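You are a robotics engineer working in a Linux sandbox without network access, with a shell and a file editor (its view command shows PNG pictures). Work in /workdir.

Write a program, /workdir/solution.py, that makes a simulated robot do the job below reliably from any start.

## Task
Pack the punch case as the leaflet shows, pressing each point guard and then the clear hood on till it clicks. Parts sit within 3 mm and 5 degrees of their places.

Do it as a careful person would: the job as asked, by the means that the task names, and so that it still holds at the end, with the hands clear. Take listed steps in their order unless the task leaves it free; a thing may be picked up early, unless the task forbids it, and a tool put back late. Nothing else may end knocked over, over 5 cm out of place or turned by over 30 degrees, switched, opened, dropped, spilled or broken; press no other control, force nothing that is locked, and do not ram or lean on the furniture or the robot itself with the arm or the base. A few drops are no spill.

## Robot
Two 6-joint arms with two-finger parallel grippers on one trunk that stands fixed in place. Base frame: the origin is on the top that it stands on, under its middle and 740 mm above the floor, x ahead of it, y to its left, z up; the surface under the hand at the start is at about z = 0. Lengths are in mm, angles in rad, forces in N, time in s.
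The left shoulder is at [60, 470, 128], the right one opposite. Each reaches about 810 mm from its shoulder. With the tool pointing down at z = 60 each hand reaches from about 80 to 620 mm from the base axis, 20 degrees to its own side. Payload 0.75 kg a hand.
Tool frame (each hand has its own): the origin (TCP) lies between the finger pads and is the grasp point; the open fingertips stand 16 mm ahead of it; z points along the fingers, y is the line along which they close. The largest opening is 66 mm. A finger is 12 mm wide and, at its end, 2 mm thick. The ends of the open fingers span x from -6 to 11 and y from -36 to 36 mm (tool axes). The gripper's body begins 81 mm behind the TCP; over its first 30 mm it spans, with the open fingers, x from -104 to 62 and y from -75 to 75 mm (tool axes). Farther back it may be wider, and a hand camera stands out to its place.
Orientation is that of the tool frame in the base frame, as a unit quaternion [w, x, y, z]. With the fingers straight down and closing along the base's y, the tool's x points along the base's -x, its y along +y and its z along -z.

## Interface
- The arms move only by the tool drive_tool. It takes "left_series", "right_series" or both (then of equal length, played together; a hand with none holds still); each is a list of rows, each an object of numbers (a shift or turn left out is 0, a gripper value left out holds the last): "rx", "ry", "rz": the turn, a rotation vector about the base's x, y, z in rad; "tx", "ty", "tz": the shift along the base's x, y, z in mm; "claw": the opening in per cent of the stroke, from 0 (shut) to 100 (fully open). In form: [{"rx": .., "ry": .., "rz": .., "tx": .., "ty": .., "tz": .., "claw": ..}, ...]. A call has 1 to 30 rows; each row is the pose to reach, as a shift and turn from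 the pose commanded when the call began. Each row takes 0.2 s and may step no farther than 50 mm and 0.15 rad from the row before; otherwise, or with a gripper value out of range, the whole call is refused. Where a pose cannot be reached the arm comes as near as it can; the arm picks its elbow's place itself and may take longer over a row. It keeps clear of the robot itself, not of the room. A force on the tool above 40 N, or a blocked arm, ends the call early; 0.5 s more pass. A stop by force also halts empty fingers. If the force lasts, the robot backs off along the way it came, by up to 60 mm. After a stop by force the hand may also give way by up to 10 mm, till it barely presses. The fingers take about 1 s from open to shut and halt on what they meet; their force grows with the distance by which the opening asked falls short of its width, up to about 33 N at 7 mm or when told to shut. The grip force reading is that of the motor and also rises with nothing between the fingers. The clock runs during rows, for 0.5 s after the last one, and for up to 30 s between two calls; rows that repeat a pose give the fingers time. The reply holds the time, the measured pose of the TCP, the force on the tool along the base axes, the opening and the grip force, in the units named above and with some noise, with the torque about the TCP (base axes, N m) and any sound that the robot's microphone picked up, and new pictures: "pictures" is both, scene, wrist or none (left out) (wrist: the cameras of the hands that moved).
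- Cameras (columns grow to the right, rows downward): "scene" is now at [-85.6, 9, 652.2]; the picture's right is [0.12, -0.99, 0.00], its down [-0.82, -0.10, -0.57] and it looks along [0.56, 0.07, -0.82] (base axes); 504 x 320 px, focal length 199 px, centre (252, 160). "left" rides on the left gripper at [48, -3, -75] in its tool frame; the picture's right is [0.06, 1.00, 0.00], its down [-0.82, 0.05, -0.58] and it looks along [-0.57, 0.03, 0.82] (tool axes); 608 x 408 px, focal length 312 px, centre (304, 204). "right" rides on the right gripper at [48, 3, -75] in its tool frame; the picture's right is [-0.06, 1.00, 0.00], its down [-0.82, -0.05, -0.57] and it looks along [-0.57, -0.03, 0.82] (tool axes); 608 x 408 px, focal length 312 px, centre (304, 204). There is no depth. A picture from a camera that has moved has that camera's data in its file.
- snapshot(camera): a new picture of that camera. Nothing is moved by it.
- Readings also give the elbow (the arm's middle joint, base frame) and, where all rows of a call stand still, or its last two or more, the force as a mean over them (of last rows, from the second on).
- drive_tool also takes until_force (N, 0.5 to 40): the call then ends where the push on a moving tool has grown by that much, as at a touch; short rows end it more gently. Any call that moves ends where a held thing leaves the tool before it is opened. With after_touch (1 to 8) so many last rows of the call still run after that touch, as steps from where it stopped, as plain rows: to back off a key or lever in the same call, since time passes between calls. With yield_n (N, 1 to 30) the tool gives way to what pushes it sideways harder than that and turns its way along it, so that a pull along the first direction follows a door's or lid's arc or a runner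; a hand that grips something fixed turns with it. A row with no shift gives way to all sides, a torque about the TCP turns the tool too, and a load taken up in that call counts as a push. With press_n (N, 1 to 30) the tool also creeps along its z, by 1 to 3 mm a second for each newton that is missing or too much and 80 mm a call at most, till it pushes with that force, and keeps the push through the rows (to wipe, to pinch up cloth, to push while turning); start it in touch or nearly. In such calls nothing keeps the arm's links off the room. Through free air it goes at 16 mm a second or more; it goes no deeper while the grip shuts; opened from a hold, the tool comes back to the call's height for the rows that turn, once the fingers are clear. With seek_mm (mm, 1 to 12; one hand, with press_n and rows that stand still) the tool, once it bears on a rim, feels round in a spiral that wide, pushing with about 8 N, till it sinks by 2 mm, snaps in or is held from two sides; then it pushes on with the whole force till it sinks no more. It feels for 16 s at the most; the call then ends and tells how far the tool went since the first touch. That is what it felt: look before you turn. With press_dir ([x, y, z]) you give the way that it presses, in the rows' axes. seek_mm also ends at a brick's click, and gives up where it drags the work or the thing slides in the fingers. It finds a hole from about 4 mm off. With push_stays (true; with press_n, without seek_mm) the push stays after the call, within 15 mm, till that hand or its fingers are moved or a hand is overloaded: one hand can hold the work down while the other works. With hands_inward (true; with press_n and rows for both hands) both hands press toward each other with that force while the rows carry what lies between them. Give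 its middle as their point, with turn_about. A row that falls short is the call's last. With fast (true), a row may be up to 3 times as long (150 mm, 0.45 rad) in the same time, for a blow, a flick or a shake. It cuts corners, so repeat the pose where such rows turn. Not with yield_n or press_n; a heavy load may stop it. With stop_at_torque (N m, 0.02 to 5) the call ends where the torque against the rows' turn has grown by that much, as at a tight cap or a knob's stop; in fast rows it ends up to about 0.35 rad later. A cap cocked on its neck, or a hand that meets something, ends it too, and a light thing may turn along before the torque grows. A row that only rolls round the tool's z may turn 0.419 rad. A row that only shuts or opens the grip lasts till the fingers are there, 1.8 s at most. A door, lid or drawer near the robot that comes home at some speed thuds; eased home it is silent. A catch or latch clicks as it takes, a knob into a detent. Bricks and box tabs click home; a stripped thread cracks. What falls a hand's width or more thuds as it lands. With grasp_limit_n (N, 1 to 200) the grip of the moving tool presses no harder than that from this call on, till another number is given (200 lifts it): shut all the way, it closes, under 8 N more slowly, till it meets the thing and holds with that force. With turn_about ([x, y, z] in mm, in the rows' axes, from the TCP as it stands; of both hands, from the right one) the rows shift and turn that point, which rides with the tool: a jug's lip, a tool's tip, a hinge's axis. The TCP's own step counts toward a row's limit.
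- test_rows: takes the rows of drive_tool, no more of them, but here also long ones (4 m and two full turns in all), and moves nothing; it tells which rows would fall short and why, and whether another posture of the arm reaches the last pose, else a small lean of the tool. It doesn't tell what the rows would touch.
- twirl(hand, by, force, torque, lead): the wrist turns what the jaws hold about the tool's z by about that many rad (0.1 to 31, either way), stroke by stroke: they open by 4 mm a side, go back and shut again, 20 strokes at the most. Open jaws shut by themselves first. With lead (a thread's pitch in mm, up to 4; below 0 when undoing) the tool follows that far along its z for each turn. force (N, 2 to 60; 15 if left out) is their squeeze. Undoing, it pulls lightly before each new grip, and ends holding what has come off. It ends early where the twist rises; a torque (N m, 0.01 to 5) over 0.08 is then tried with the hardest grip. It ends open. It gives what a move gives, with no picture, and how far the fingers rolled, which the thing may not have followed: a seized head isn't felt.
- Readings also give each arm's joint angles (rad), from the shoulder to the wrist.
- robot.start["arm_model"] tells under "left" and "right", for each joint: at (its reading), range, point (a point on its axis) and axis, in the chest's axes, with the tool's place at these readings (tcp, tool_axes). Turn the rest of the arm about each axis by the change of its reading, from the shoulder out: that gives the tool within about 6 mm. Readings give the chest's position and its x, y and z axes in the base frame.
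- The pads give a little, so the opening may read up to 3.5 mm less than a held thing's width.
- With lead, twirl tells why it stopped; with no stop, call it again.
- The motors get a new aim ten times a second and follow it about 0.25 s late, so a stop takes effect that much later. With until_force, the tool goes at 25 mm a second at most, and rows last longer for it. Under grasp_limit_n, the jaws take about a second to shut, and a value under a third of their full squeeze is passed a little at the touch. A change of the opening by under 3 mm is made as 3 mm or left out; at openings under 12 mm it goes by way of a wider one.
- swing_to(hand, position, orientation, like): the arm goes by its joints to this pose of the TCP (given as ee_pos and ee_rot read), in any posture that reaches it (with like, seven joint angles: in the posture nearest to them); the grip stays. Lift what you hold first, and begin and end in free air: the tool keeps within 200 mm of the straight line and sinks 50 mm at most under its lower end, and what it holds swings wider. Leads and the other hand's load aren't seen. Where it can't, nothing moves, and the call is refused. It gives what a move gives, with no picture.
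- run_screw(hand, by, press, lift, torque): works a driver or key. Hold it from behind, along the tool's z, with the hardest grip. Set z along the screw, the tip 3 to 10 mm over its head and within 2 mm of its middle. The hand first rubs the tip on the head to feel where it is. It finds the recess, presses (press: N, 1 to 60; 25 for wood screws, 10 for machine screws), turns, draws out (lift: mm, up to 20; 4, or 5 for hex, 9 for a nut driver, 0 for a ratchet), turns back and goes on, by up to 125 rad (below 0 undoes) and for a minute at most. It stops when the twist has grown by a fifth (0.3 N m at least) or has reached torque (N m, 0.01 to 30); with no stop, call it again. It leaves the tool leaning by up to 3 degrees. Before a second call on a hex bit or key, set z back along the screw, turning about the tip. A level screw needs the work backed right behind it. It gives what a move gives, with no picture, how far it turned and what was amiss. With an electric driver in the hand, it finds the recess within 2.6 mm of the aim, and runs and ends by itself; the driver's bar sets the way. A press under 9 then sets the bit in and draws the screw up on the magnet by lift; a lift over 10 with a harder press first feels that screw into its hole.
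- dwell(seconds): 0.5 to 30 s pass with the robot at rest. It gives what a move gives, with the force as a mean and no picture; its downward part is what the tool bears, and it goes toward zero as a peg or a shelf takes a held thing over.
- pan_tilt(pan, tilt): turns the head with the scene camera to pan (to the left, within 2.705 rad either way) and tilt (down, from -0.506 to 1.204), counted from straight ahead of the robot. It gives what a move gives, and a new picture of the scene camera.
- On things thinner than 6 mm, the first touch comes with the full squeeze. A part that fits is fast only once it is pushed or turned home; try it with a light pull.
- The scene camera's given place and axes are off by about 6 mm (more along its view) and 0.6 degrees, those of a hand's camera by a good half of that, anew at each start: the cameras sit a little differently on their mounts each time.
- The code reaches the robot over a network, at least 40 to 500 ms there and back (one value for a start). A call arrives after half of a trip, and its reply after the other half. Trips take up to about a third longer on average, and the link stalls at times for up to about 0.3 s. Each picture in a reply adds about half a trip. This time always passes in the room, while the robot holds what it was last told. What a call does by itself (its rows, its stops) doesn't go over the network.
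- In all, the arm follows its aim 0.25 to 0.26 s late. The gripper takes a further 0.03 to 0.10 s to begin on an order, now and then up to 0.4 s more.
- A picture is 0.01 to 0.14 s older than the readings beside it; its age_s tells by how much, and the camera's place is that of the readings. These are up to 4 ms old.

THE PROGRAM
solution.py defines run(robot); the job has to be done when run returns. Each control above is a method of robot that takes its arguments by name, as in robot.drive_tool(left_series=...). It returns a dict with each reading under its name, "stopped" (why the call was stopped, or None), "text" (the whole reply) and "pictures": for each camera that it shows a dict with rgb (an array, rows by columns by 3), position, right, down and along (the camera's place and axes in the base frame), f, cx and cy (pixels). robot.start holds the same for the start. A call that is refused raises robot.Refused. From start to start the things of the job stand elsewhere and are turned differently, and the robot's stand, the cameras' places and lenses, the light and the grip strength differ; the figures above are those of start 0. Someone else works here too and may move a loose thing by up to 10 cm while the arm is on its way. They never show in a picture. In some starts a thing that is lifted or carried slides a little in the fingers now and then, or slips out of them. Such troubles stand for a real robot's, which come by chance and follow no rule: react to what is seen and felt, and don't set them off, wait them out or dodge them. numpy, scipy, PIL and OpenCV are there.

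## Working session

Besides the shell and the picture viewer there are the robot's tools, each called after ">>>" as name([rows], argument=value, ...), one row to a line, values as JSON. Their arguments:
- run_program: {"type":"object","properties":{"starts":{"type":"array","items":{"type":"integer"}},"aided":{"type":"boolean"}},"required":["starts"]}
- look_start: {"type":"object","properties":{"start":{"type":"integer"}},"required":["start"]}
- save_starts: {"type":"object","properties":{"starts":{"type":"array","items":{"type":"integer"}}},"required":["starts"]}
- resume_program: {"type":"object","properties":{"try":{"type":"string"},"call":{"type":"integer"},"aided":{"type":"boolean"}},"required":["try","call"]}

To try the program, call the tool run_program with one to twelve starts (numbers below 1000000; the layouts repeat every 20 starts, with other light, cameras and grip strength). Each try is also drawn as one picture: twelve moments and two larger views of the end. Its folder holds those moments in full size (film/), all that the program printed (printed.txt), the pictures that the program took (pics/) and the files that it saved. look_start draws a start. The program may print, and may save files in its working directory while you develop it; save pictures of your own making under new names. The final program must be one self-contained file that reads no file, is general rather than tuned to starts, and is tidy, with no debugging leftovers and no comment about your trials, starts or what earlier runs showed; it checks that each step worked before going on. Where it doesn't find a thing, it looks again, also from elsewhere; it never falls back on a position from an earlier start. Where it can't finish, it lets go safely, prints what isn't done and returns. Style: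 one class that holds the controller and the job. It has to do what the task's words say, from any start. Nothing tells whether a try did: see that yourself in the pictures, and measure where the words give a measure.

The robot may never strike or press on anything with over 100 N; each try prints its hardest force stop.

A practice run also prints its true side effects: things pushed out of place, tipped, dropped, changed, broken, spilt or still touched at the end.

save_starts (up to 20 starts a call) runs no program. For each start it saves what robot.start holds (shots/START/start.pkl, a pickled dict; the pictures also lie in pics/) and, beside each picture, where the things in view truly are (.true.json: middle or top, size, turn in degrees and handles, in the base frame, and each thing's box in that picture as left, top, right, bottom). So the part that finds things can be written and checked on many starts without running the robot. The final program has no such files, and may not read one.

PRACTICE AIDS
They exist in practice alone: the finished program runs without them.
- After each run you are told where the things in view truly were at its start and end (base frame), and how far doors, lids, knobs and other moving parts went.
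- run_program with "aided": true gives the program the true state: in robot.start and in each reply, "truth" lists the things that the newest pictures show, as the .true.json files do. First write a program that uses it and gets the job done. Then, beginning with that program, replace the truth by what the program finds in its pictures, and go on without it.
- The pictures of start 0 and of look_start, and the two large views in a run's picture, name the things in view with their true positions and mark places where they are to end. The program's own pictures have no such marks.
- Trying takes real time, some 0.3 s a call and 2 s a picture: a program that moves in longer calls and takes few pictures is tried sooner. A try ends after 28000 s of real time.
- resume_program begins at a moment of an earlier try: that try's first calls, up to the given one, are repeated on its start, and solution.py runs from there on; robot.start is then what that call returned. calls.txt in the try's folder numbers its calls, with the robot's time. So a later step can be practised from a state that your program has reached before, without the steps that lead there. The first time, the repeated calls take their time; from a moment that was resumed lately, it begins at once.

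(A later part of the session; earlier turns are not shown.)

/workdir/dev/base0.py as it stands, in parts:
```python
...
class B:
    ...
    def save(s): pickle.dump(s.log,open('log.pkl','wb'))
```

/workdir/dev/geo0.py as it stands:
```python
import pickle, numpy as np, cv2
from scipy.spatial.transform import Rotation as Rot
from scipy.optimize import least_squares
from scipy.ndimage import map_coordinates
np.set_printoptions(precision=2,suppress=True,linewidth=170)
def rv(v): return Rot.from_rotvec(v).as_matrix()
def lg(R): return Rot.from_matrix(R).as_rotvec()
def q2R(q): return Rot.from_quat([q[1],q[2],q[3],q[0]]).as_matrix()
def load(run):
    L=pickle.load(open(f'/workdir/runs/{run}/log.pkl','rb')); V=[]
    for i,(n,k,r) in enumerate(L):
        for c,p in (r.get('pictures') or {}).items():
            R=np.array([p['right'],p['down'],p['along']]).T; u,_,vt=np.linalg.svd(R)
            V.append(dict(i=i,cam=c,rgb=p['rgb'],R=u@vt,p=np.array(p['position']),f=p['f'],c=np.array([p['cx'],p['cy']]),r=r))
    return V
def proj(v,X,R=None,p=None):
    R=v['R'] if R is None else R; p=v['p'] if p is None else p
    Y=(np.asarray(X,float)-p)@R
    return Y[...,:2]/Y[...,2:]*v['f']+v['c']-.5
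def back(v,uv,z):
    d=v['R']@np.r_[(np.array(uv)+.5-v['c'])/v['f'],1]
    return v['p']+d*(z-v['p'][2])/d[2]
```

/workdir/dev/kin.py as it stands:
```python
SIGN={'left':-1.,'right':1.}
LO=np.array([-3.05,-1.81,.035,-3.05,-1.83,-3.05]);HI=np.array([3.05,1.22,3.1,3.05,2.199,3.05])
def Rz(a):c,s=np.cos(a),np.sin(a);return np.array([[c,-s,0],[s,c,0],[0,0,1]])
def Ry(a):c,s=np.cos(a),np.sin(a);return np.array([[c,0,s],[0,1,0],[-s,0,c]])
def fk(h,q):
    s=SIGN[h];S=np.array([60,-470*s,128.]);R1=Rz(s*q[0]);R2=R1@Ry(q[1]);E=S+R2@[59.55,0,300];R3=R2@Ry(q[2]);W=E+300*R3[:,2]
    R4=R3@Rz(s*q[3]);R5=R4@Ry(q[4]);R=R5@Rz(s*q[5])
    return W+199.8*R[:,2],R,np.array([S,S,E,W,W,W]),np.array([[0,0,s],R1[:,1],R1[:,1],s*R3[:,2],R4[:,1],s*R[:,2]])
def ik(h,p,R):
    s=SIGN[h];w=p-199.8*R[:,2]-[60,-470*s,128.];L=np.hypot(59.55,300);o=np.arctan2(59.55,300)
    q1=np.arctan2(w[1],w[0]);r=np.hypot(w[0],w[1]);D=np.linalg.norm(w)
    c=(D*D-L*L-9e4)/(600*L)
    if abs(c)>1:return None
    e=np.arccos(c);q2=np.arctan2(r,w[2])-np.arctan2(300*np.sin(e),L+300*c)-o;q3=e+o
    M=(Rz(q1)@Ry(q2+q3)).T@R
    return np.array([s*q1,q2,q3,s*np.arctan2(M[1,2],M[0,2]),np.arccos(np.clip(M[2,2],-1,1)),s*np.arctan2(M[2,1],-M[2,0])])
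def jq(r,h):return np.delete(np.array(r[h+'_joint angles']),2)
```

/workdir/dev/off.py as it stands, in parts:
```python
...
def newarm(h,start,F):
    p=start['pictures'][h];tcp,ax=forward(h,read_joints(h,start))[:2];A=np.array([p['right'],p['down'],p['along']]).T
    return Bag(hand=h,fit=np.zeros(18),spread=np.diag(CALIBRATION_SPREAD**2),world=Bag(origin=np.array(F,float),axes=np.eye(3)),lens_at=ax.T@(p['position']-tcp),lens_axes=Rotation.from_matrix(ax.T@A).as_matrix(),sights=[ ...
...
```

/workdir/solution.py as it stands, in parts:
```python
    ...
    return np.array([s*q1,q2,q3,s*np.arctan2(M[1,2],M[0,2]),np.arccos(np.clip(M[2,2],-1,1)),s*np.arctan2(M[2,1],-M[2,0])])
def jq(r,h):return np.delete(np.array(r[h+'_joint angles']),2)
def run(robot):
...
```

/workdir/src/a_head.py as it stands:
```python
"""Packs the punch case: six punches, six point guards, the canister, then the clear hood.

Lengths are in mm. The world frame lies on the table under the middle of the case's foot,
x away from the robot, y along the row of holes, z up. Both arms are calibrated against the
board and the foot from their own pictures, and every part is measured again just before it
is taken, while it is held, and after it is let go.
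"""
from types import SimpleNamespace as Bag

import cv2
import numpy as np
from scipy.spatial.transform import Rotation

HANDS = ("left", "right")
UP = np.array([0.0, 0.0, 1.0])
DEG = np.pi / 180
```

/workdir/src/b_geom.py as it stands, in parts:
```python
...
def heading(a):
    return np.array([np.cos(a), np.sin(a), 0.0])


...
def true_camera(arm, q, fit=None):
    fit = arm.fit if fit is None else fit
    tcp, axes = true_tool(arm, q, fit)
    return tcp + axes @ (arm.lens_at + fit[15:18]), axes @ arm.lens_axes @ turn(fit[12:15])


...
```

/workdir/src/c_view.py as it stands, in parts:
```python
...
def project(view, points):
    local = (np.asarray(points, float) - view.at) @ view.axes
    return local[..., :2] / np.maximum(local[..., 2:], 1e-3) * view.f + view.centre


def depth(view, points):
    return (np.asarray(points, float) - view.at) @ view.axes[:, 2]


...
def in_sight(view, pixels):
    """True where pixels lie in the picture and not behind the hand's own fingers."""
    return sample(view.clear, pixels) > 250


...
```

View /workdir/v/m.png

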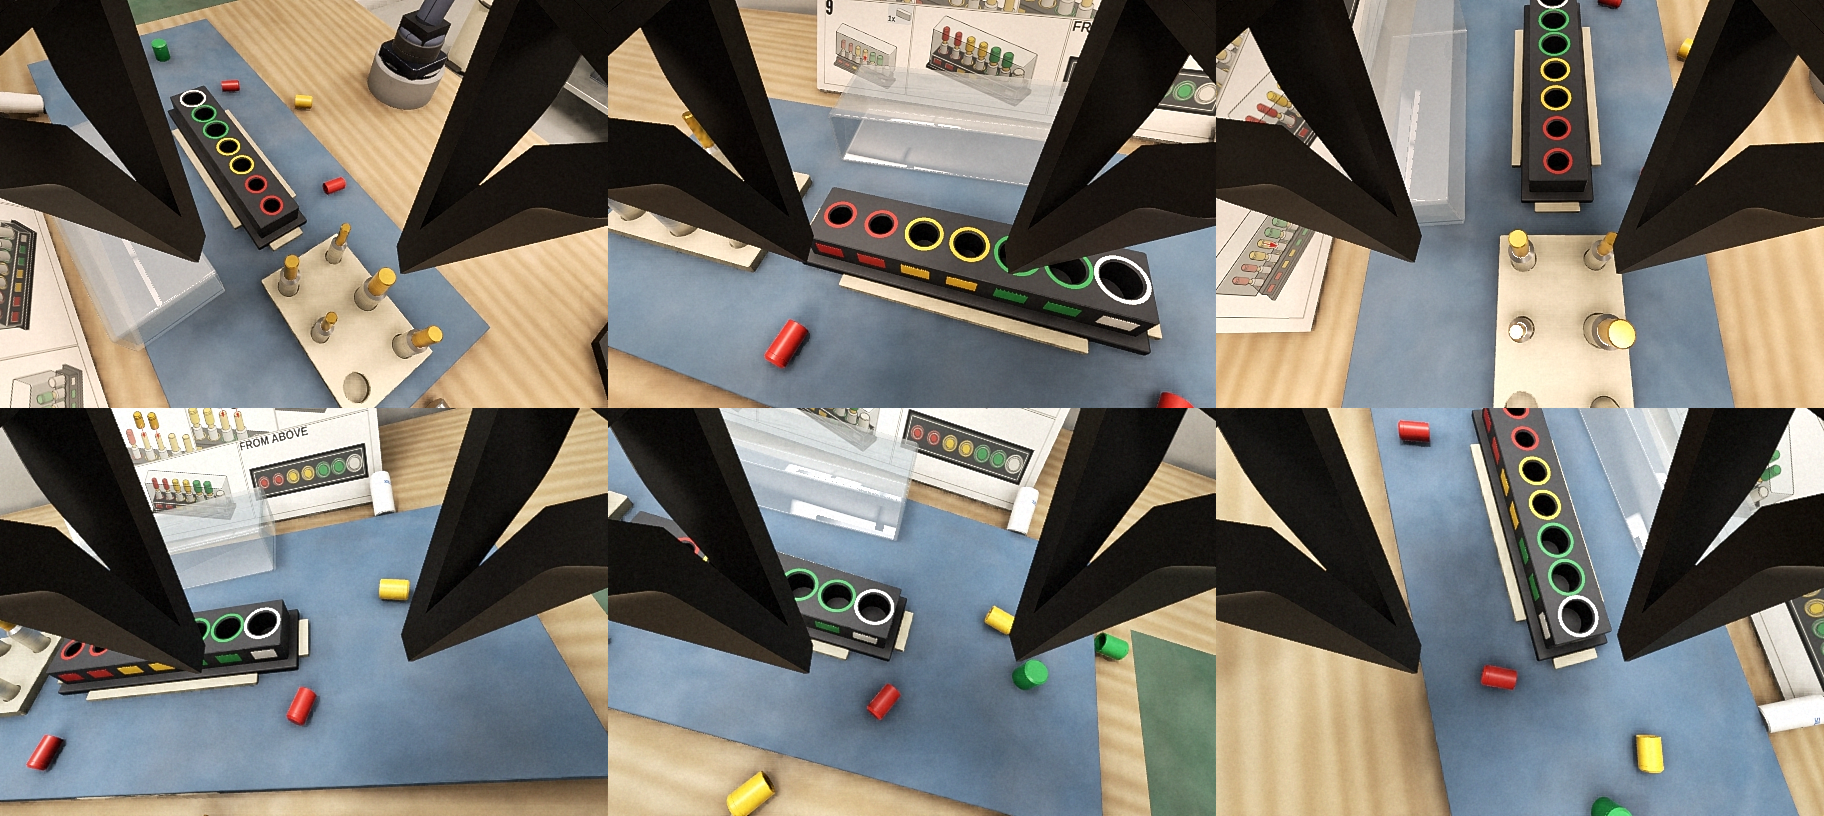

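```bash
cd /workdir && cat > dev/ov.py <<'E'
from off import *
from PIL import Image
def draw(im,v,P,col=(255,0,255),closed=False,s=1):
    P=np.asarray(P,float)
    if closed:P=np.vstack([P,P[:1]])
    for a,b in zip(P[:-1],P[1:]):
        Q=a+(b-a)*np.linspace(0,1,6)[:,None]
        if (depth(v,Q)<10).any():continue
        px=(project(v,Q)+.5)*s-.5
        if np.abs(px).max()<1e4:cv2.polylines(im,[np.rint(px*16).astype(np.int32)],False,col,1,cv2.LINE_AA,4)
def circ(c,r,n=24):return np.array(c)+r*np.array([heading(a) for a in np.arange(n+1)*2*np.pi/n])
def mont(ims,cols,f='/workdir/v/m.png'):
    while len(ims)%cols:ims.append(ims[0]*0)
    Image.fromarray(np.vstack([np.hstack(ims[i:i+cols]) for i in range(0,len(ims),cols)])).save(f)
E
cat > dev/t1.py <<'E'
from ov import *
arms,V=pickle.load(open('/workdir/v/cal7.pkl','rb'))
for v in V:v.at,v.axes=true_camera(arms[v.hand],v.q)
F=np.array([290,10,0.])
def sees(v,p):
    px=project(v,p);return depth(v,p)>30 and (px>20).all() and px[0]<590 and px[1]<390 and in_sight(v,px[None])[0]
ims=[]
for p in(-F+[0,0,40],np.array([190,-200,10.]),np.array([260,0,150.]),-F+[120,470,30]):
    S=[v for v in V[:44] if sees(v,p)];print(len(S))
    for v in (S[0],S[len(S)//2],S[-1]):
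        im=v.raw.copy()
        for z,r in((0,45),(45,45)):draw(im,v,circ(-F+[0,0,z],r))
        for z,r in((0,100),(80,55)):draw(im,v,circ(-F+[60,470,z],r))
        draw(im,v,[-F,-F+[-85,9,652]])
        draw(im,v,[[188.5,-210,0],[188.5,210,0],[381.5,210,265],[381.5,-210,265]],closed=True)
        ims.append(im[::-1,::-1])
mont(ims,3)
E
cd dev; python3 t1.py
```

```text
4
11
0Traceback (most recent call last):
  File "/workdir/dev/t1.py", line 10, in <module>
    for v in (S[0],S[len(S)//2],S[-1]):
              ~^^^
IndexError: list index out of range
```

View /workdir/v/m.png

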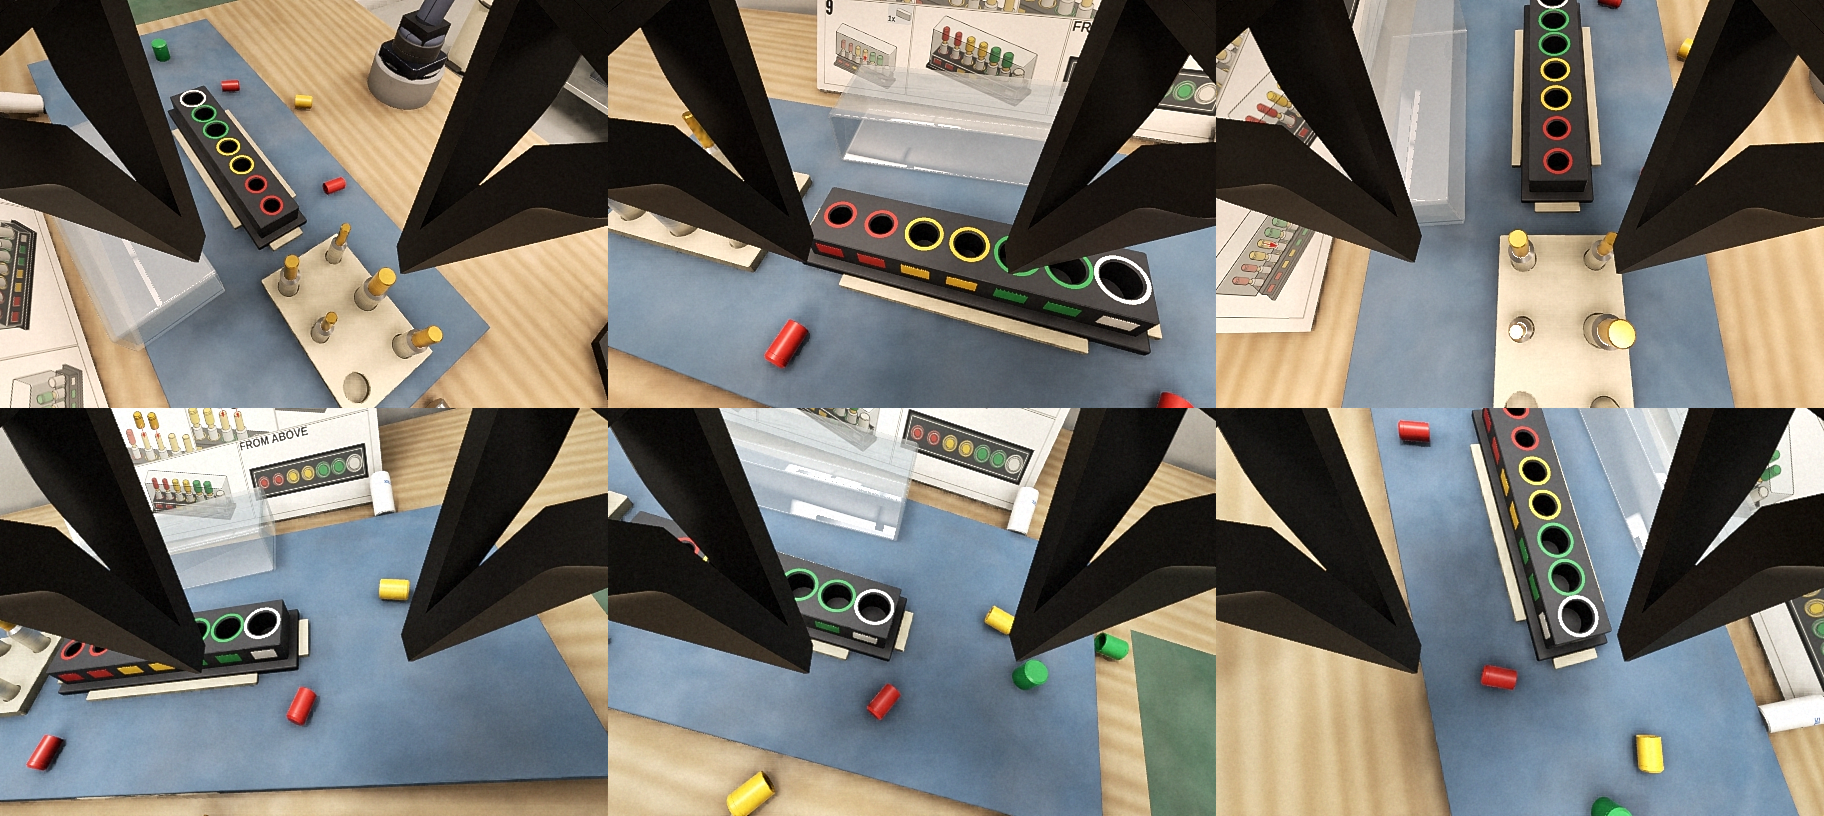

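```bash
cd /workdir/dev; sed -i 's/np.array(\[260,0,150.\]),//; s/for v in (S\[0\],S\[len(S)\/\/2\],S\[-1\]):/for v in ((S[0],S[len(S)\/\/2],S[-1]) if S else()):/' t1.py; python3 t1.py
```

```text
4
11
11
```

View /workdir/v/m.png

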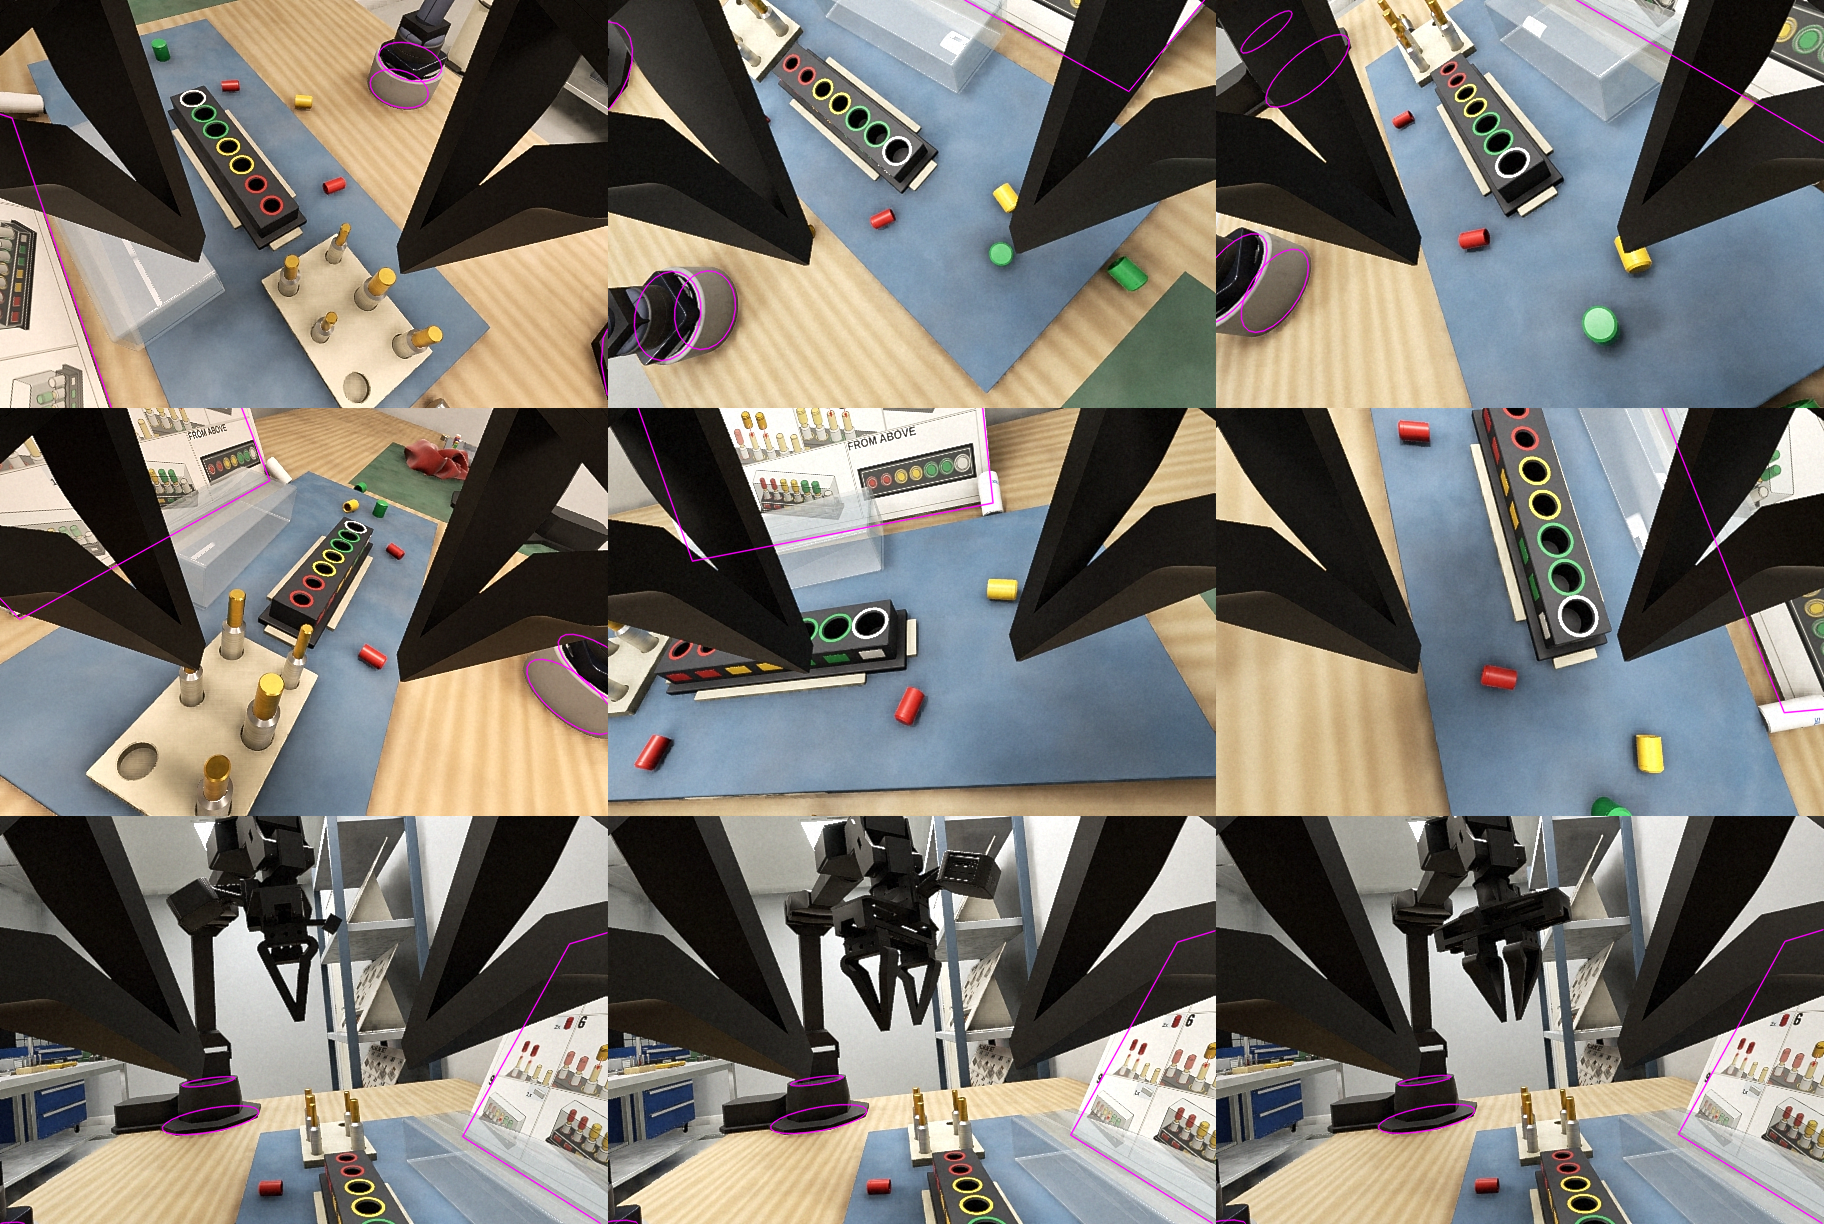

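```bash
cd /workdir/dev; cat e4.py; cat trk3.py; python3 trk3.py 2>&1 | head -90
```

```text
def run(robot):
    b=B(robot);h='right'
    def rel(d,w,hold=2):
        rows=[dict(zip(('tx','ty','tz','rx','ry','rz'),map(float,np.r_[d,w])))]*(1+hold)
        p,R=b.cmd[h];b.cmd[h]=(p+d,rv(w)@R);return b.call('drive_tool',**{h+'_series':rows})
    try:
        b.go('left',[150,420,280],ori(0))
        P=np.array([260,-160,180.])
        b.go(h,P,ori(0))
        Z=np.zeros(3)
        for i in range(20):rel(Z,np.array([0,0,.002]))
        for i in range(12):rel(Z,np.array([0,0,-.007]))
        for i in range(15):rel(Z,np.array([.003,0,0]))
        for i in range(15):rel(np.array([.4,0,0]),Z)
        for i in range(4):
            b.go(h,P,ori(70,-20),hold=4);b.go(h,P+[0,0,30],ori(0),hold=4)
        for i in range(2):
            b.go(h,P,ori(70,-20),hold=4,rot=.06);b.go(h,P+[0,0,30],ori(0),hold=4,rot=.06)
        print(robot.test_rows(right_series=[dict(tx=10,rz=.3)]))
        print(robot.test_rows(right_series=[dict(tx=600,rz=.3)]))
    finally: b.save()
from geo0 import *
import sys,glob
exec(open('kin.py').read())
np.set_printoptions(precision=1,linewidth=200)
L=pickle.load(open('/workdir/runs/005_start2/log.pkl','rb'));h='right'
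def tau(r):
    p,R,P,A=fk(h,jq(r,h));F=np.array(r.get(h+'_mean force',r[h+'_ft_force']));M=np.array(r[h+'_moment'])
    return np.cross(A,p-P)@F/1e3+A@M
T=np.array([tau(r) for n,k,r in L[2:]]);D=np.array([ik(h,*r['_cmd'][h])-jq(r,h) for n,k,r in L[2:]])
for j in range(6):
    A=np.c_[D[:,j],np.ones(len(D))];x=np.linalg.lstsq(A,T[:,j],rcond=None)[0];print(j,x.round(2).tolist(),np.std(A@x-T[:,j]).round(3),np.std(T[:,j]).round(3),np.corrcoef(D[:,j],T[:,j])[0,1].round(2))
for j in range(6):
    s=slice(7+14*j,21+14*j);print(j,D[s,j]*1e3,'\n ',np.array2string(T[s,j],precision=2))
print(D[-51:].T[[0,3,4,5]].round(3)*1e3)
print(open('/workdir/runs/005_start2/calls.txt').read()[:900])
0 [-74.24, 0.69] 0.28 0.323 -0.5
1 [-31.02, 0.12] 1.145 1.207 -0.32
2 [-450.08, 0.32] 1.642 2.859 -0.82
3 [-8.8, -0.25] 0.109 0.111 -0.2
4 [147.57, 2.51] 1.456 1.565 0.37
5 [0.08, -0.0] 0.038 0.038 0.01
0 [10.5 13.5 11.5 11.5  6.5  6.5  3.5  4.5  4.5  6.5  2.5  9.5  8.5 11.5] 
  [-0.53 -0.44 -0.69 -0.83  0.3   0.08  0.26 -0.04  0.28  0.17  0.23  0.03 -0.48 -0.42]
1 [ -2.4   7.6  14.6  17.6   7.6  -2.4 -12.4 -17.4 -18.4 -21.4 -21.4 -19.4   0.6  15.6] 
  [-0.27 -1.23 -1.13 -1.13  0.54  0.21  1.17  2.81  1.85  2.53  2.27  1.77 -0.41 -0.07]
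2 [ 8.1  6.1  3.1  8.1 -1.9 -6.9 -3.9 -6.9 -3.9 -0.9 -5.9 -5.9  7.1  5.1] 
  [-1.65 -2.47 -2.46 -2.13  2.62  4.42  4.65  4.43  4.68  3.85  4.04  4.67 -2.31 -1.88]
3 [-21.6 -25.6 -24.6 -22.6 -32.6 -32.6 -26.6 -29.6 -31.6 -28.6 -31.6 -27.6 -18.6 -21.6] 
  [-0.1  -0.09 -0.14 -0.16  0.07  0.07 -0.06  0.05  0.06  0.13  0.06  0.06 -0.21 -0.14]
4 [-13.2 -18.2 -17.2  -9.2 -20.2 -30.2 -21.2 -19.2 -26.2 -27.2 -25.2 -24.2 -20.2 -16.2] 
  [-0.58  0.32 -0.34 -0.67  1.    0.72 -0.03 -0.76  0.34  0.32 -0.12  0.14  0.88 -0.01]
5 [21.4 24.4 27.4 23.4 24.4 19.4 13.4 17.4  7.4 19.4 18.4 20.4 26.4 24.4] 
  [-0.03 -0.05 -0.09 -0.05 -0.03  0.03  0.03  0.05  0.08  0.09 -0.02  0.02 -0.07 -0.05]
[[  7.   5.   6.   7.   6.  10.  12.  10.  10.  12.  10.  14.  11.  12.  12.   9.   8.  10.  12.  14.  14.  14.  12.   9.   7.   8.   8.   7.   7.   5.   5.   7.  13.  13.  13.  13.  13.  12.  12.
   12.  12.  12.  12.  12.  12.  12.  12.  12.  12.  12.  12.]
 [-25. -25. -24. -24. -25. -26. -28. -26. -27. -29. -28. -28. -28. -29. -29. -26. -25. -26. -27. -28. -29. -28. -27. -26. -25. -26. -25. -26. -25. -24. -25. -24. -27. -29. -29. -29. -27. -27. -28.
  -27. -27. -27. -27. -27. -26. -26. -26. -26. -26. -26. -27.]
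 [-15. -14. -14. -12. -13. -14. -16. -17. -18. -19. -20. -20. -20. -19. -18. -15. -12. -10. -11. -12. -10. -12. -14. -16. -18. -17. -19. -19. -21. -21. -21. -21. -17. -12. -11. -11. -11. -12. -11.
  -18. -23. -21. -20. -21. -21. -22. -19. -21. -23. -11. -14.]
 [ 19.  17.  19.  19.  17.  23.  24.  22.  22.  22.  21.  24.  22.  25.  23.  22.  18.  21.  24.  26.  25.  24.  22.  19.  17.  20.  18.  20.  17.  17.  18.  18.  24.  24.  25.  23.  24.  22.  22.
   22.  22.  21.  21.  20.  20.  20.  19.  19.  18.  19.  20.]]
1 3.2 s drive_tool
2 6.4 s drive_tool
3 7.9 s dwell
4 9.5 s dwell
5 11.1 s dwell
6 12.6 s dwell
7 14.2 s dwell
8 15.8 s dwell
9 16.9 s drive_tool
10 18.1 s drive_tool
11 19.3 s drive_tool
12 20.4 s drive_tool
13 21.6 s drive_tool
14 22.8 s drive_tool
15 24.0 s drive_tool
16 25.1 s drive_tool
17 26.3 s drive_tool
18 27.5 s drive_tool
19 28.7 s drive_tool
20 29.8 s drive_tool
21 31.0 s drive_tool
22 32.2 s drive_tool
23 33.4 s drive_tool
24 34.5 s drive_tool
25 35.7 s drive_tool
26 37.0 s drive_tool
27 38.1 s drive_tool
28 39.3 s drive_tool
29 40.5 s drive_tool
30 41.7 s drive_tool
31 42.9 s drive_tool
32 44.0 s drive_tool
33 45.2 s drive_tool
34 46.4 s drive_tool
35 47.6 s drive_tool
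36 48.8 s drive_tool
37 49.9 s drive_tool
38 51.1 s drive_tool
39 52.3 s drive_tool
40 53.5 s drive_tool
41 54.6 s drive_tool
42 55.8 s drive_tool
43 57.0 s drive_tool
44 58.1 s drive_tool
45 59.3 s drive_too
```

```bash
cd /workdir && cat > src/b_geom.py <<'E'

# ---------------------------------------------------------------- geometry

def norm(v):
    return np.linalg.norm(v, axis=-1)


def unit(v):
    v = np.asarray(v, float)
    return v / np.maximum(norm(v)[..., None], 1e-12)


def cross(a, b):
    a, b = np.asarray(a), np.asarray(b)
    return np.stack([a[..., 1] * b[..., 2] - a[..., 2] * b[..., 1],
                     a[..., 2] * b[..., 0] - a[..., 0] * b[..., 2],
                     a[..., 0] * b[..., 1] - a[..., 1] * b[..., 0]], -1)


def turn(vector):
    """Rotation matrices of rotation vectors."""
    vector = np.asarray(vector, float)
    skew = cross(np.eye(3), unit(vector)[..., None, :])
    size = norm(vector)[..., None, None]
    return np.eye(3) + np.sin(size) * skew + (1 - np.cos(size)) * skew @ skew


def turn_of(matrix):
    return Rotation.from_matrix(matrix).as_rotvec()


def back(matrix):
    return np.swapaxes(matrix, -1, -2)


def apply(matrix, vector):
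    return (matrix @ np.asarray(vector, float)[..., None])[..., 0]


def angle(a, b):
    return np.arccos(np.clip((unit(a) * unit(b)).sum(-1), -1, 1))


def spin(a, i, j):
    """Rotations by a that take base axis i towards base axis j."""
    matrix = np.zeros(np.shape(a) + (3, 3))
    matrix[..., 3 - i - j, 3 - i - j] = 1
    matrix[..., i, i] = matrix[..., j, j] = np.cos(a)
    matrix[..., j, i], matrix[..., i, j] = np.sin(a), -np.sin(a)
    return matrix


def rot_x(a):
    return spin(a, 1, 2)


def rot_y(a):
    return spin(a, 2, 0)


def rot_z(a):
    return spin(a, 0, 1)


def heading(a):
    return rot_z(a)[..., 0]


def tool_axes(yaw, lean=0.0):
    """Tool pointing down, its camera behind it as seen along yaw; lean tips it towards yaw."""
    return rot_z(yaw) @ np.diag([-1.0, 1.0, -1.0]) @ rot_y(-np.asarray(lean))


def align(a, b):
    """The shortest rotation that takes direction a to direction b."""
    return turn(unit(cross(a, b)) * angle(a, b)[..., None])


def frame_of(axis):
    """Axes whose z is the given direction; y is level unless z is about upright."""
    y = unit(cross(np.where(np.abs(axis[..., 2:]) < 0.95, UP, [-1.0, 0, 0]), axis))
    return np.stack([cross(y, axis), y, axis], -1)


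def grid(*values):
    """All combinations of the values, as one flat array for each."""
    return [v.ravel() for v in np.meshgrid(*values, indexing="ij")]


# ---------------------------------------------------------------- the arms

SIDE = {"left": -1.0, "right": 1.0}
JOINT_LOW = np.array([-2.9, -1.7, 0.3, -2.9, 0.3, -2.95])
JOINT_HIGH = np.array([2.9, 1.15, 2.9, 2.9, 2.12, 2.95])
UPPER_ARM = np.array([59.55, 0.0, 300.0])
FOREARM, HAND_LENGTH = 300.0, 199.8
STROKE = 66.0
# What a calibration holds: joint offsets, turn and shift of the shoulder, and of the camera.
CALIBRATION_SPREAD = np.r_[np.array([1.5, 1, 1, 3, 2, 3]) * DEG, [0.5 * DEG] * 3, 9, 9, 3,
                           [0.35 * DEG] * 3, 3, 3, 3]


def shoulder(hand):
    return np.array([60.0, -470.0 * SIDE[hand], 128.0])


def forward(hand, q):
    """The arm in the base frame at these readings: tool, elbow, wrist and the joints' lines."""
    s, q = SIDE[hand], np.moveaxis(q, -1, 0)
    waist = rot_z(s * q[0])
    upper = waist @ rot_y(q[1])
    fore = upper @ rot_y(q[2])
    rolled = fore @ rot_z(s * q[3])
    axes = rolled @ rot_y(q[4]) @ rot_z(s * q[5])
    elbow = shoulder(hand) + upper @ UPPER_ARM
    wrist = elbow + FOREARM * fore[..., 2]
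    lines = [s * waist[..., 2], waist[..., 1], waist[..., 1], s * fore[..., 2], rolled[..., 1], s * axes[..., 2]]
    return Bag(tcp=wrist + HAND_LENGTH * axes[..., 2], axes=axes, elbow=elbow, wrist=wrist,
               lines=np.stack(lines, -2))


def jacobian(hand, q):
    a, top = forward(hand, q), shoulder(hand)
    return np.vstack([cross(a.lines, a.tcp - [top, top, a.elbow, a.wrist, a.wrist, a.wrist]).T, a.lines.T])


def inverse(hand, tcp, axes):
    """Joint angles with the elbow up and the wrist bent forward; NaN out of reach."""
    s = SIDE[hand]
    w = tcp - HAND_LENGTH * axes[..., 2] - shoulder(hand)
    upper, kink = norm(UPPER_ARM), np.arctan2(UPPER_ARM[0], UPPER_ARM[2])
    c = (norm(w) ** 2 - upper ** 2 - FOREARM ** 2) / (2 * upper * FOREARM)
    bend, waist = np.arccos(np.where(np.abs(c) < 1, c, np.nan)), np.arctan2(w[..., 1], w[..., 0])
    lift = (np.arctan2(norm(w[..., :2]), w[..., 2]) - kink
            - np.arctan2(FOREARM * np.sin(bend), upper + FOREARM * c))
    m = back(rot_z(waist) @ rot_y(lift + bend + kink)) @ axes
    return np.stack([s * waist, lift, bend + kink, s * np.arctan2(m[..., 1, 2], m[..., 0, 2]),
                     np.arccos(np.clip(m[..., 2, 2], -1, 1)), s * np.arctan2(m[..., 2, 1], -m[..., 2, 0])], -1)


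def joint_room(q):
    """How far the joints are from the ends of their working range; negative beyond."""
    return np.nan_to_num(np.minimum(q - JOINT_LOW, JOINT_HIGH - q).min(-1), nan=-9)


def read_joints(hand, reply):
    """The joint angles, sharpened by the finer reading of the tool's pose."""
    q = np.delete(np.array(reply[hand + "_joint angles"], float), 2)
    w, x, y, z = reply[hand + "_ee_rot"]
    a = forward(hand, q)
    miss = np.r_[reply[hand + "_ee_pos"] - a.tcp, turn_of(Rotation.from_quat([x, y, z, w]).as_matrix() @ a.axes.T)]
    weight = 1 / np.array([0.08] * 3 + [0.0007] * 3)
    j = jacobian(hand, q) * weight[:, None]
    return q + np.linalg.solve(j.T @ j + np.eye(6) / 0.0006 ** 2, j.T @ (miss * weight))


def true_arm(arm, q, fit=None):
    """Where tool, elbow and wrist truly are in the world when the joints read q."""
    fit = arm.fit if fit is None else fit
    a, top = forward(arm.hand, q + fit[:6]), shoulder(arm.hand)
    axes, origin = arm.world.axes.T @ turn(fit[6:9]), (top + fit[9:12] - arm.world.origin) @ arm.world.axes
    tcp, elbow, wrist = (origin + (p - top) @ axes.T for p in (a.tcp, a.elbow, a.wrist))
    return Bag(tcp=tcp, axes=axes @ a.axes, elbow=elbow, wrist=wrist, shoulder=origin)


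def true_camera(arm, q, fit=None):
    fit = arm.fit if fit is None else fit
    a = true_arm(arm, q, fit)
    return a.tcp + a.axes @ (arm.lens_at + fit[15:18]), a.axes @ arm.lens_axes @ turn(fit[12:15])


def joints_for(arm, tcp, axes):
    """The readings at which the tool truly has this pose in the world; NaN out of reach."""
    tip, top = turn(arm.fit[6:9]), shoulder(arm.hand)
    in_base = tcp @ arm.world.axes.T + arm.world.origin
    return inverse(arm.hand, top + (in_base - top - arm.fit[9:12]) @ tip, tip.T @ arm.world.axes @ axes) - arm.fit[:6]


def camera_slope(arm, q):
    """How the camera's turn and place change with each number of the calibration."""
    at, axes = true_camera(arm, q)
    slope = np.zeros((6, 18))
    for k, step in enumerate(CALIBRATION_SPREAD * 1e-3):
        at2, axes2 = true_camera(arm, q, arm.fit + np.eye(18)[k] * step)
        m = axes2 @ axes.T
        slope[:, k] = np.r_[m[2, 1], m[0, 2], m[1, 0], at2 - at] / step
    return slope

E
sed -i 's/tcp,ax=forward(h,read_joints(h,start))\[:2\];/a=forward(h,read_joints(h,start));tcp,ax=a.tcp,a.axes;/' dev/off.py
cd dev && python3 off.py | tail -5
cat > e6.py <<'E'
import pickle
def run(robot):
    rng=np.random.default_rng(3);log=[]
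    aim={}
    for h in HANDS:
        p=np.array([230,-SIDE[h]*250,260.]);R=tool_axes(0.)
        x,y,z,w=Rotation.from_matrix(R).as_quat()
        r=robot.swing_to(hand=h,position=p.tolist(),orientation=[w,x,y,z]);aim[h]=inverse(h,p,R)
        print(r['text'][:300])
    q={h:read_joints(h,r) for h in HANDS}
    def drive(rows):
        for i in range(0,len(rows['left']),22):
            k={}
            for h in HANDS:
                a=forward(h,aim[h]);c=forward(h,rows[h][i:i+22])
                k[h+'_series']=[dict(zip(('tx','ty','tz','rx','ry','rz'),map(float,s))) for s in np.c_[c.tcp-a.tcp,turn_of(c.axes@a.axes.T)]]
                aim[h]=rows[h][i:i+22][-1]
            r=robot.drive_tool(**k)
        for h in HANDS:q[h]=read_joints(h,r)
        log.append((dict(aim),dict(q),r))
        if r['stopped']:print(r['stopped'])
    def ok(h,Q):
        a=forward(h,Q);P=a.tcp[:,None]+np.array([[x,y,z] for x in(-114,62) for y in(-77,77) for z in(-75,-140)]+[[0,36,16],[0,-36,16],[0,0,-220]])@back(a.axes)
        return (joint_room(Q)>.05).all() and P[...,2].min()>130 and P[...,0].max()<450 and P[...,0].min()>80 and (-SIDE[h]*P[...,1]).min()>25
    def go(g,hold=3):
        n=int(max(np.abs(g[h]-aim[h]).sum() for h in HANDS)/.1)+1
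        f=np.minimum(1,np.arange(1,n+hold+1)/n)[:,None]
        drive({h:aim[h]+(g[h]-aim[h])*f for h in HANDS})
    B=np.array([5,16,8,4,4,4])*1e-3
    try:
        for it in range(24):
            g={}
            for h in HANDS:
                while 1:
                    g[h]=inverse(h,np.array([rng.uniform(120,420),-SIDE[h]*rng.uniform(60,330),rng.uniform(150,220)]),tool_axes(rng.uniform(-3.1,3.1),rng.uniform(-.8,1.)))
                    if ok(h,aim[h]+(g[h]-aim[h])*np.linspace(.1,1,12)[:,None]):break
            s={h:np.sign(g[h]-aim[h]) for h in HANDS};go(g)
            for k in range(5):
                g={}
                for h in HANDS:
                    s2=s[h] if k in(1,3,4) else rng.choice([-1,1],6)
                    g[h]=aim[h]+B*(s2-s[h])+s2*np.array([1,1,1,2,2,2])*(.015 if k in (0,1) else .005 if k==2 else .001);s[h]=s2
                go(g)
            if it%4==0:go(dict(aim),12)
    finally:pickle.dump(log,open('log.pkl','wb'))
E
cat ../src/a_head.py ../src/b_geom.py e6.py > ../solution.py
```

```text
right True (342, 370) 0.02 [-0.02 -0.05 -0.08] 0.01
[ 0.74  0.09  0.23 -2.66 -0.66 -0.66  0.21 -0.27 -0.07 -0.85 -2.12  0.11  0.23 -0.37 -0.25  1.57 -0.93 -5.08] 
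 [0.48 0.14 0.07 0.03 0.07 0.35 0.11 0.09 0.47 0.45 0.32 0.57 0.04 0.2  0.28 0.15 0.34 0.29] [ 48.08  -3.04 -74.36]
[-0.38  0.3   0.16  1.26 -0.18  1.16  0.1  -0.33 -0.06 -0.19 -0.83  0.07 -0.14  0.12  0.17  3.89 -0.16  0.6 ] 
 [0.48 0.11 0.06 0.03 0.05 0.35 0.08 0.06 0.47 0.56 0.27 0.49 0.03 0.2  0.28 0.14 0.34 0.29] [ 47.39   2.91 -75.91]
```

>>> run_program(starts=[2,5])

```text
start 2: the program ran to its end; ended at 487 s after 195 calls; force stops 0; side effects: none; picture: runs/008_start2/film.png
truly, at the start (base frame, mm): small order punch middle [264.0, 167.0, 48.0], turned -90.0 degrees; small order punch middle [316.0, 215.0, 48.0], turned -90.0 degrees; medium order punch middle [264.0, 263.0, 48.0], turned -90.0 degrees; medium order punch middle [316.0, 167.0, 48.0], turned -90.0 degrees; large order punch middle [406.0, 221.0, 47.0], turned 109.0 degrees; large order punch middle [375.0, 285.0, 47.0], turned -121.0 degrees; silica gel canister middle [429.0, -177.0, 36.0], turned 142.0 degrees; red point guard middle [252.0, -297.0, 7.0], turned -55.0 degrees; red point guard middle [195.0, -177.0, 19.0], turned -167.0 degrees; yellow point guard middle [207.0, 73.0, 20.0], turned -78.0 degrees; yellow point guard middle [357.0, -201.0, 20.0], turned 136.0 degrees; green point guard middle [362.0, -255.0, 24.0], turned -56.0 degrees; green point guard middle [344.0, -61.0, 24.0], turned -105.0 degrees; clear case hood middle [395.0, 10.0, 53.0], turned -90.0 degrees; case foot middle [290.0, 10.0, 27.0], turned -90.0 degrees; punch case board middle [310.0, 10.0, 11.0], turned -90.0 degrees
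truly, at the end (base frame, mm): small order punch middle [264.0, 167.0, 48.0], turned -90.0 degrees; small order punch middle [316.0, 215.0, 48.0], turned -90.0 degrees; medium order punch middle [264.0, 263.0, 48.0], turned -90.0 degrees; medium order punch middle [316.0, 167.0, 48.0], turned -90.0 degrees; large order punch middle [406.0, 221.0, 47.0], turned 109.0 degrees; large order punch middle [375.0, 285.0, 47.0], turned -121.0 degrees; silica gel canister middle [429.0, -177.0, 36.0], turned 142.0 degrees; red point guard middle [252.0, -297.0, 7.0], turned -55.0 degrees; red point guard middle [195.0, -177.0, 19.0], turned -167.0 degrees; yellow point guard middle [207.0, 73.0, 20.0], turned -78.0 degrees; green point guard middle [344.0, -61.0, 24.0], turned -105.0 degrees; clear case hood middle [395.0, 10.0, 53.0], turned -90.0 degrees; case foot middle [290.0, 10.0, 27.0], turned -90.0 degrees; punch case board middle [310.0, 10.0, 11.0], turned -90.0 degrees; punch case leaflet middle [567.0, 96.0, 133.0], turned -88.0 degrees
clock: 1.3
left_ee_pos: [233.3, 247.2, 254.4]
left_ee_rot: [-0.005, 0.0, 1.0, 0.008]
left_ft_force: [9.3, -9.4, 7.5]
left_moment: [0.0, -0.06, -0.04]
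left_opening: 65.9
left_grasp_force: 0.1
left_joint angles: [0.909, -0.239, 0.0, 1.742, 0.0, 1.66, 0.908]
left_elbow: [52.0, 480.0, 433.9]
right_ee_po
clock: 3.0
left_ee_pos: [232.8, 247.5, 253.7]
left_ee_rot: [-0.006, 0.0, 1.0, 0.009]
left_ft_force: [6.7, -7.4, 4.7]
left_moment: [-0.15, -0.13, -0.03]
left_opening: 65.9
left_grasp_force: 0.1
left_joint angles: [0.909, -0.239, 0.0, 1.744, 0.0, 1.66, 0.909]
left_elbow: [52.0, 480.0, 433.9]
right_ee_

start 5: the program ran to its end; ended at 525 s after 195 calls; force stops 0; side effects: none; picture: runs/008_start5/film.png
truly, at the start (base frame, mm): small order punch middle [264.0, 167.0, 48.0], turned -90.0 degrees; small order punch middle [316.0, 215.0, 48.0], turned -90.0 degrees; medium order punch middle [264.0, 263.0, 48.0], turned -90.0 degrees; medium order punch middle [316.0, 167.0, 48.0], turned -90.0 degrees; large order punch middle [264.0, 215.0, 48.0], turned -90.0 degrees; large order punch middle [272.0, 345.0, 10.0], turned 178.0 degrees; silica gel canister middle [463.0, -195.0, 20.0], turned 23.0 degrees; yellow point guard middle [154.0, -39.0, 8.0], turned -37.0 degrees; yellow point guard middle [323.0, -184.0, 20.0], turned 164.0 degrees; green point guard middle [337.0, -298.0, 10.0], turned 174.0 degrees; green point guard middle [280.0, -212.0, 24.0], turned -17.0 degrees; clear case hood middle [412.0, 34.0, 38.0], turned 94.0 degrees; case foot middle [290.0, 10.0, 27.0], turned -90.0 degrees; punch case board middle [310.0, 10.0, 11.0], turned -90.0 degrees; punch case leaflet middle [575.0, 10.0, 133.0], turned -90.0 degrees
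truly, at the end (base frame, mm): small order punch middle [264.0, 167.0, 48.0], turned -90.0 degrees; small order punch middle [316.0, 215.0, 48.0], turned -90.0 degrees; medium order punch middle [264.0, 263.0, 48.0], turned -90.0 degrees; medium order punch middle [316.0, 167.0, 48.0], turned -90.0 degrees; large order punch middle [264.0, 215.0, 48.0], turned -90.0 degrees; large order punch middle [272.0, 345.0, 10.0], turned 178.0 degrees; silica gel canister middle [463.0, -195.0, 20.0], turned 23.0 degrees; yellow point guard middle [154.0, -39.0, 8.0], turned -37.0 degrees; green point guard middle [280.0, -212.0, 24.0], turned -17.0 degrees; clear case hood middle [412.0, 34.0, 38.0], turned 94.0 degrees; case foot middle [290.0, 10.0, 27.0], turned -90.0 degrees; punch case board middle [310.0, 10.0, 11.0], turned -90.0 degrees; punch case leaflet middle [575.0, 10.0, 133.0], turned -90.0 degrees
clock: 1.7
left_ee_pos: [232.3, 246.8, 253.4]
left_ee_rot: [-0.009, 0.0, 1.0, 0.012]
left_ft_force: [7.4, -12.7, 9.0]
left_moment: [0.33, 0.18, 0.04]
left_opening: 66.1
left_grasp_force: 0.0
left_joint angles: [0.915, -0.234, 0.0, 1.74, 0.0, 1.665, 0.915]
left_elbow: [53.1, 479.1, 434.1]
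right_ee_po
clock: 3.2
left_ee_pos: [231.9, 247.3, 252.7]
left_ee_rot: [-0.009, 0.0, 1.0, 0.012]
left_ft_force: [7.0, -11.3, 7.1]
left_moment: [0.3, 0.15, 0.01]
left_opening: 66.1
left_grasp_force: 0.0
left_joint angles: [0.913, -0.236, 0.0, 1.744, 0.0, 1.663, 0.913]
left_elbow: [53.2, 480.0, 433.8]
right_ee_po
```

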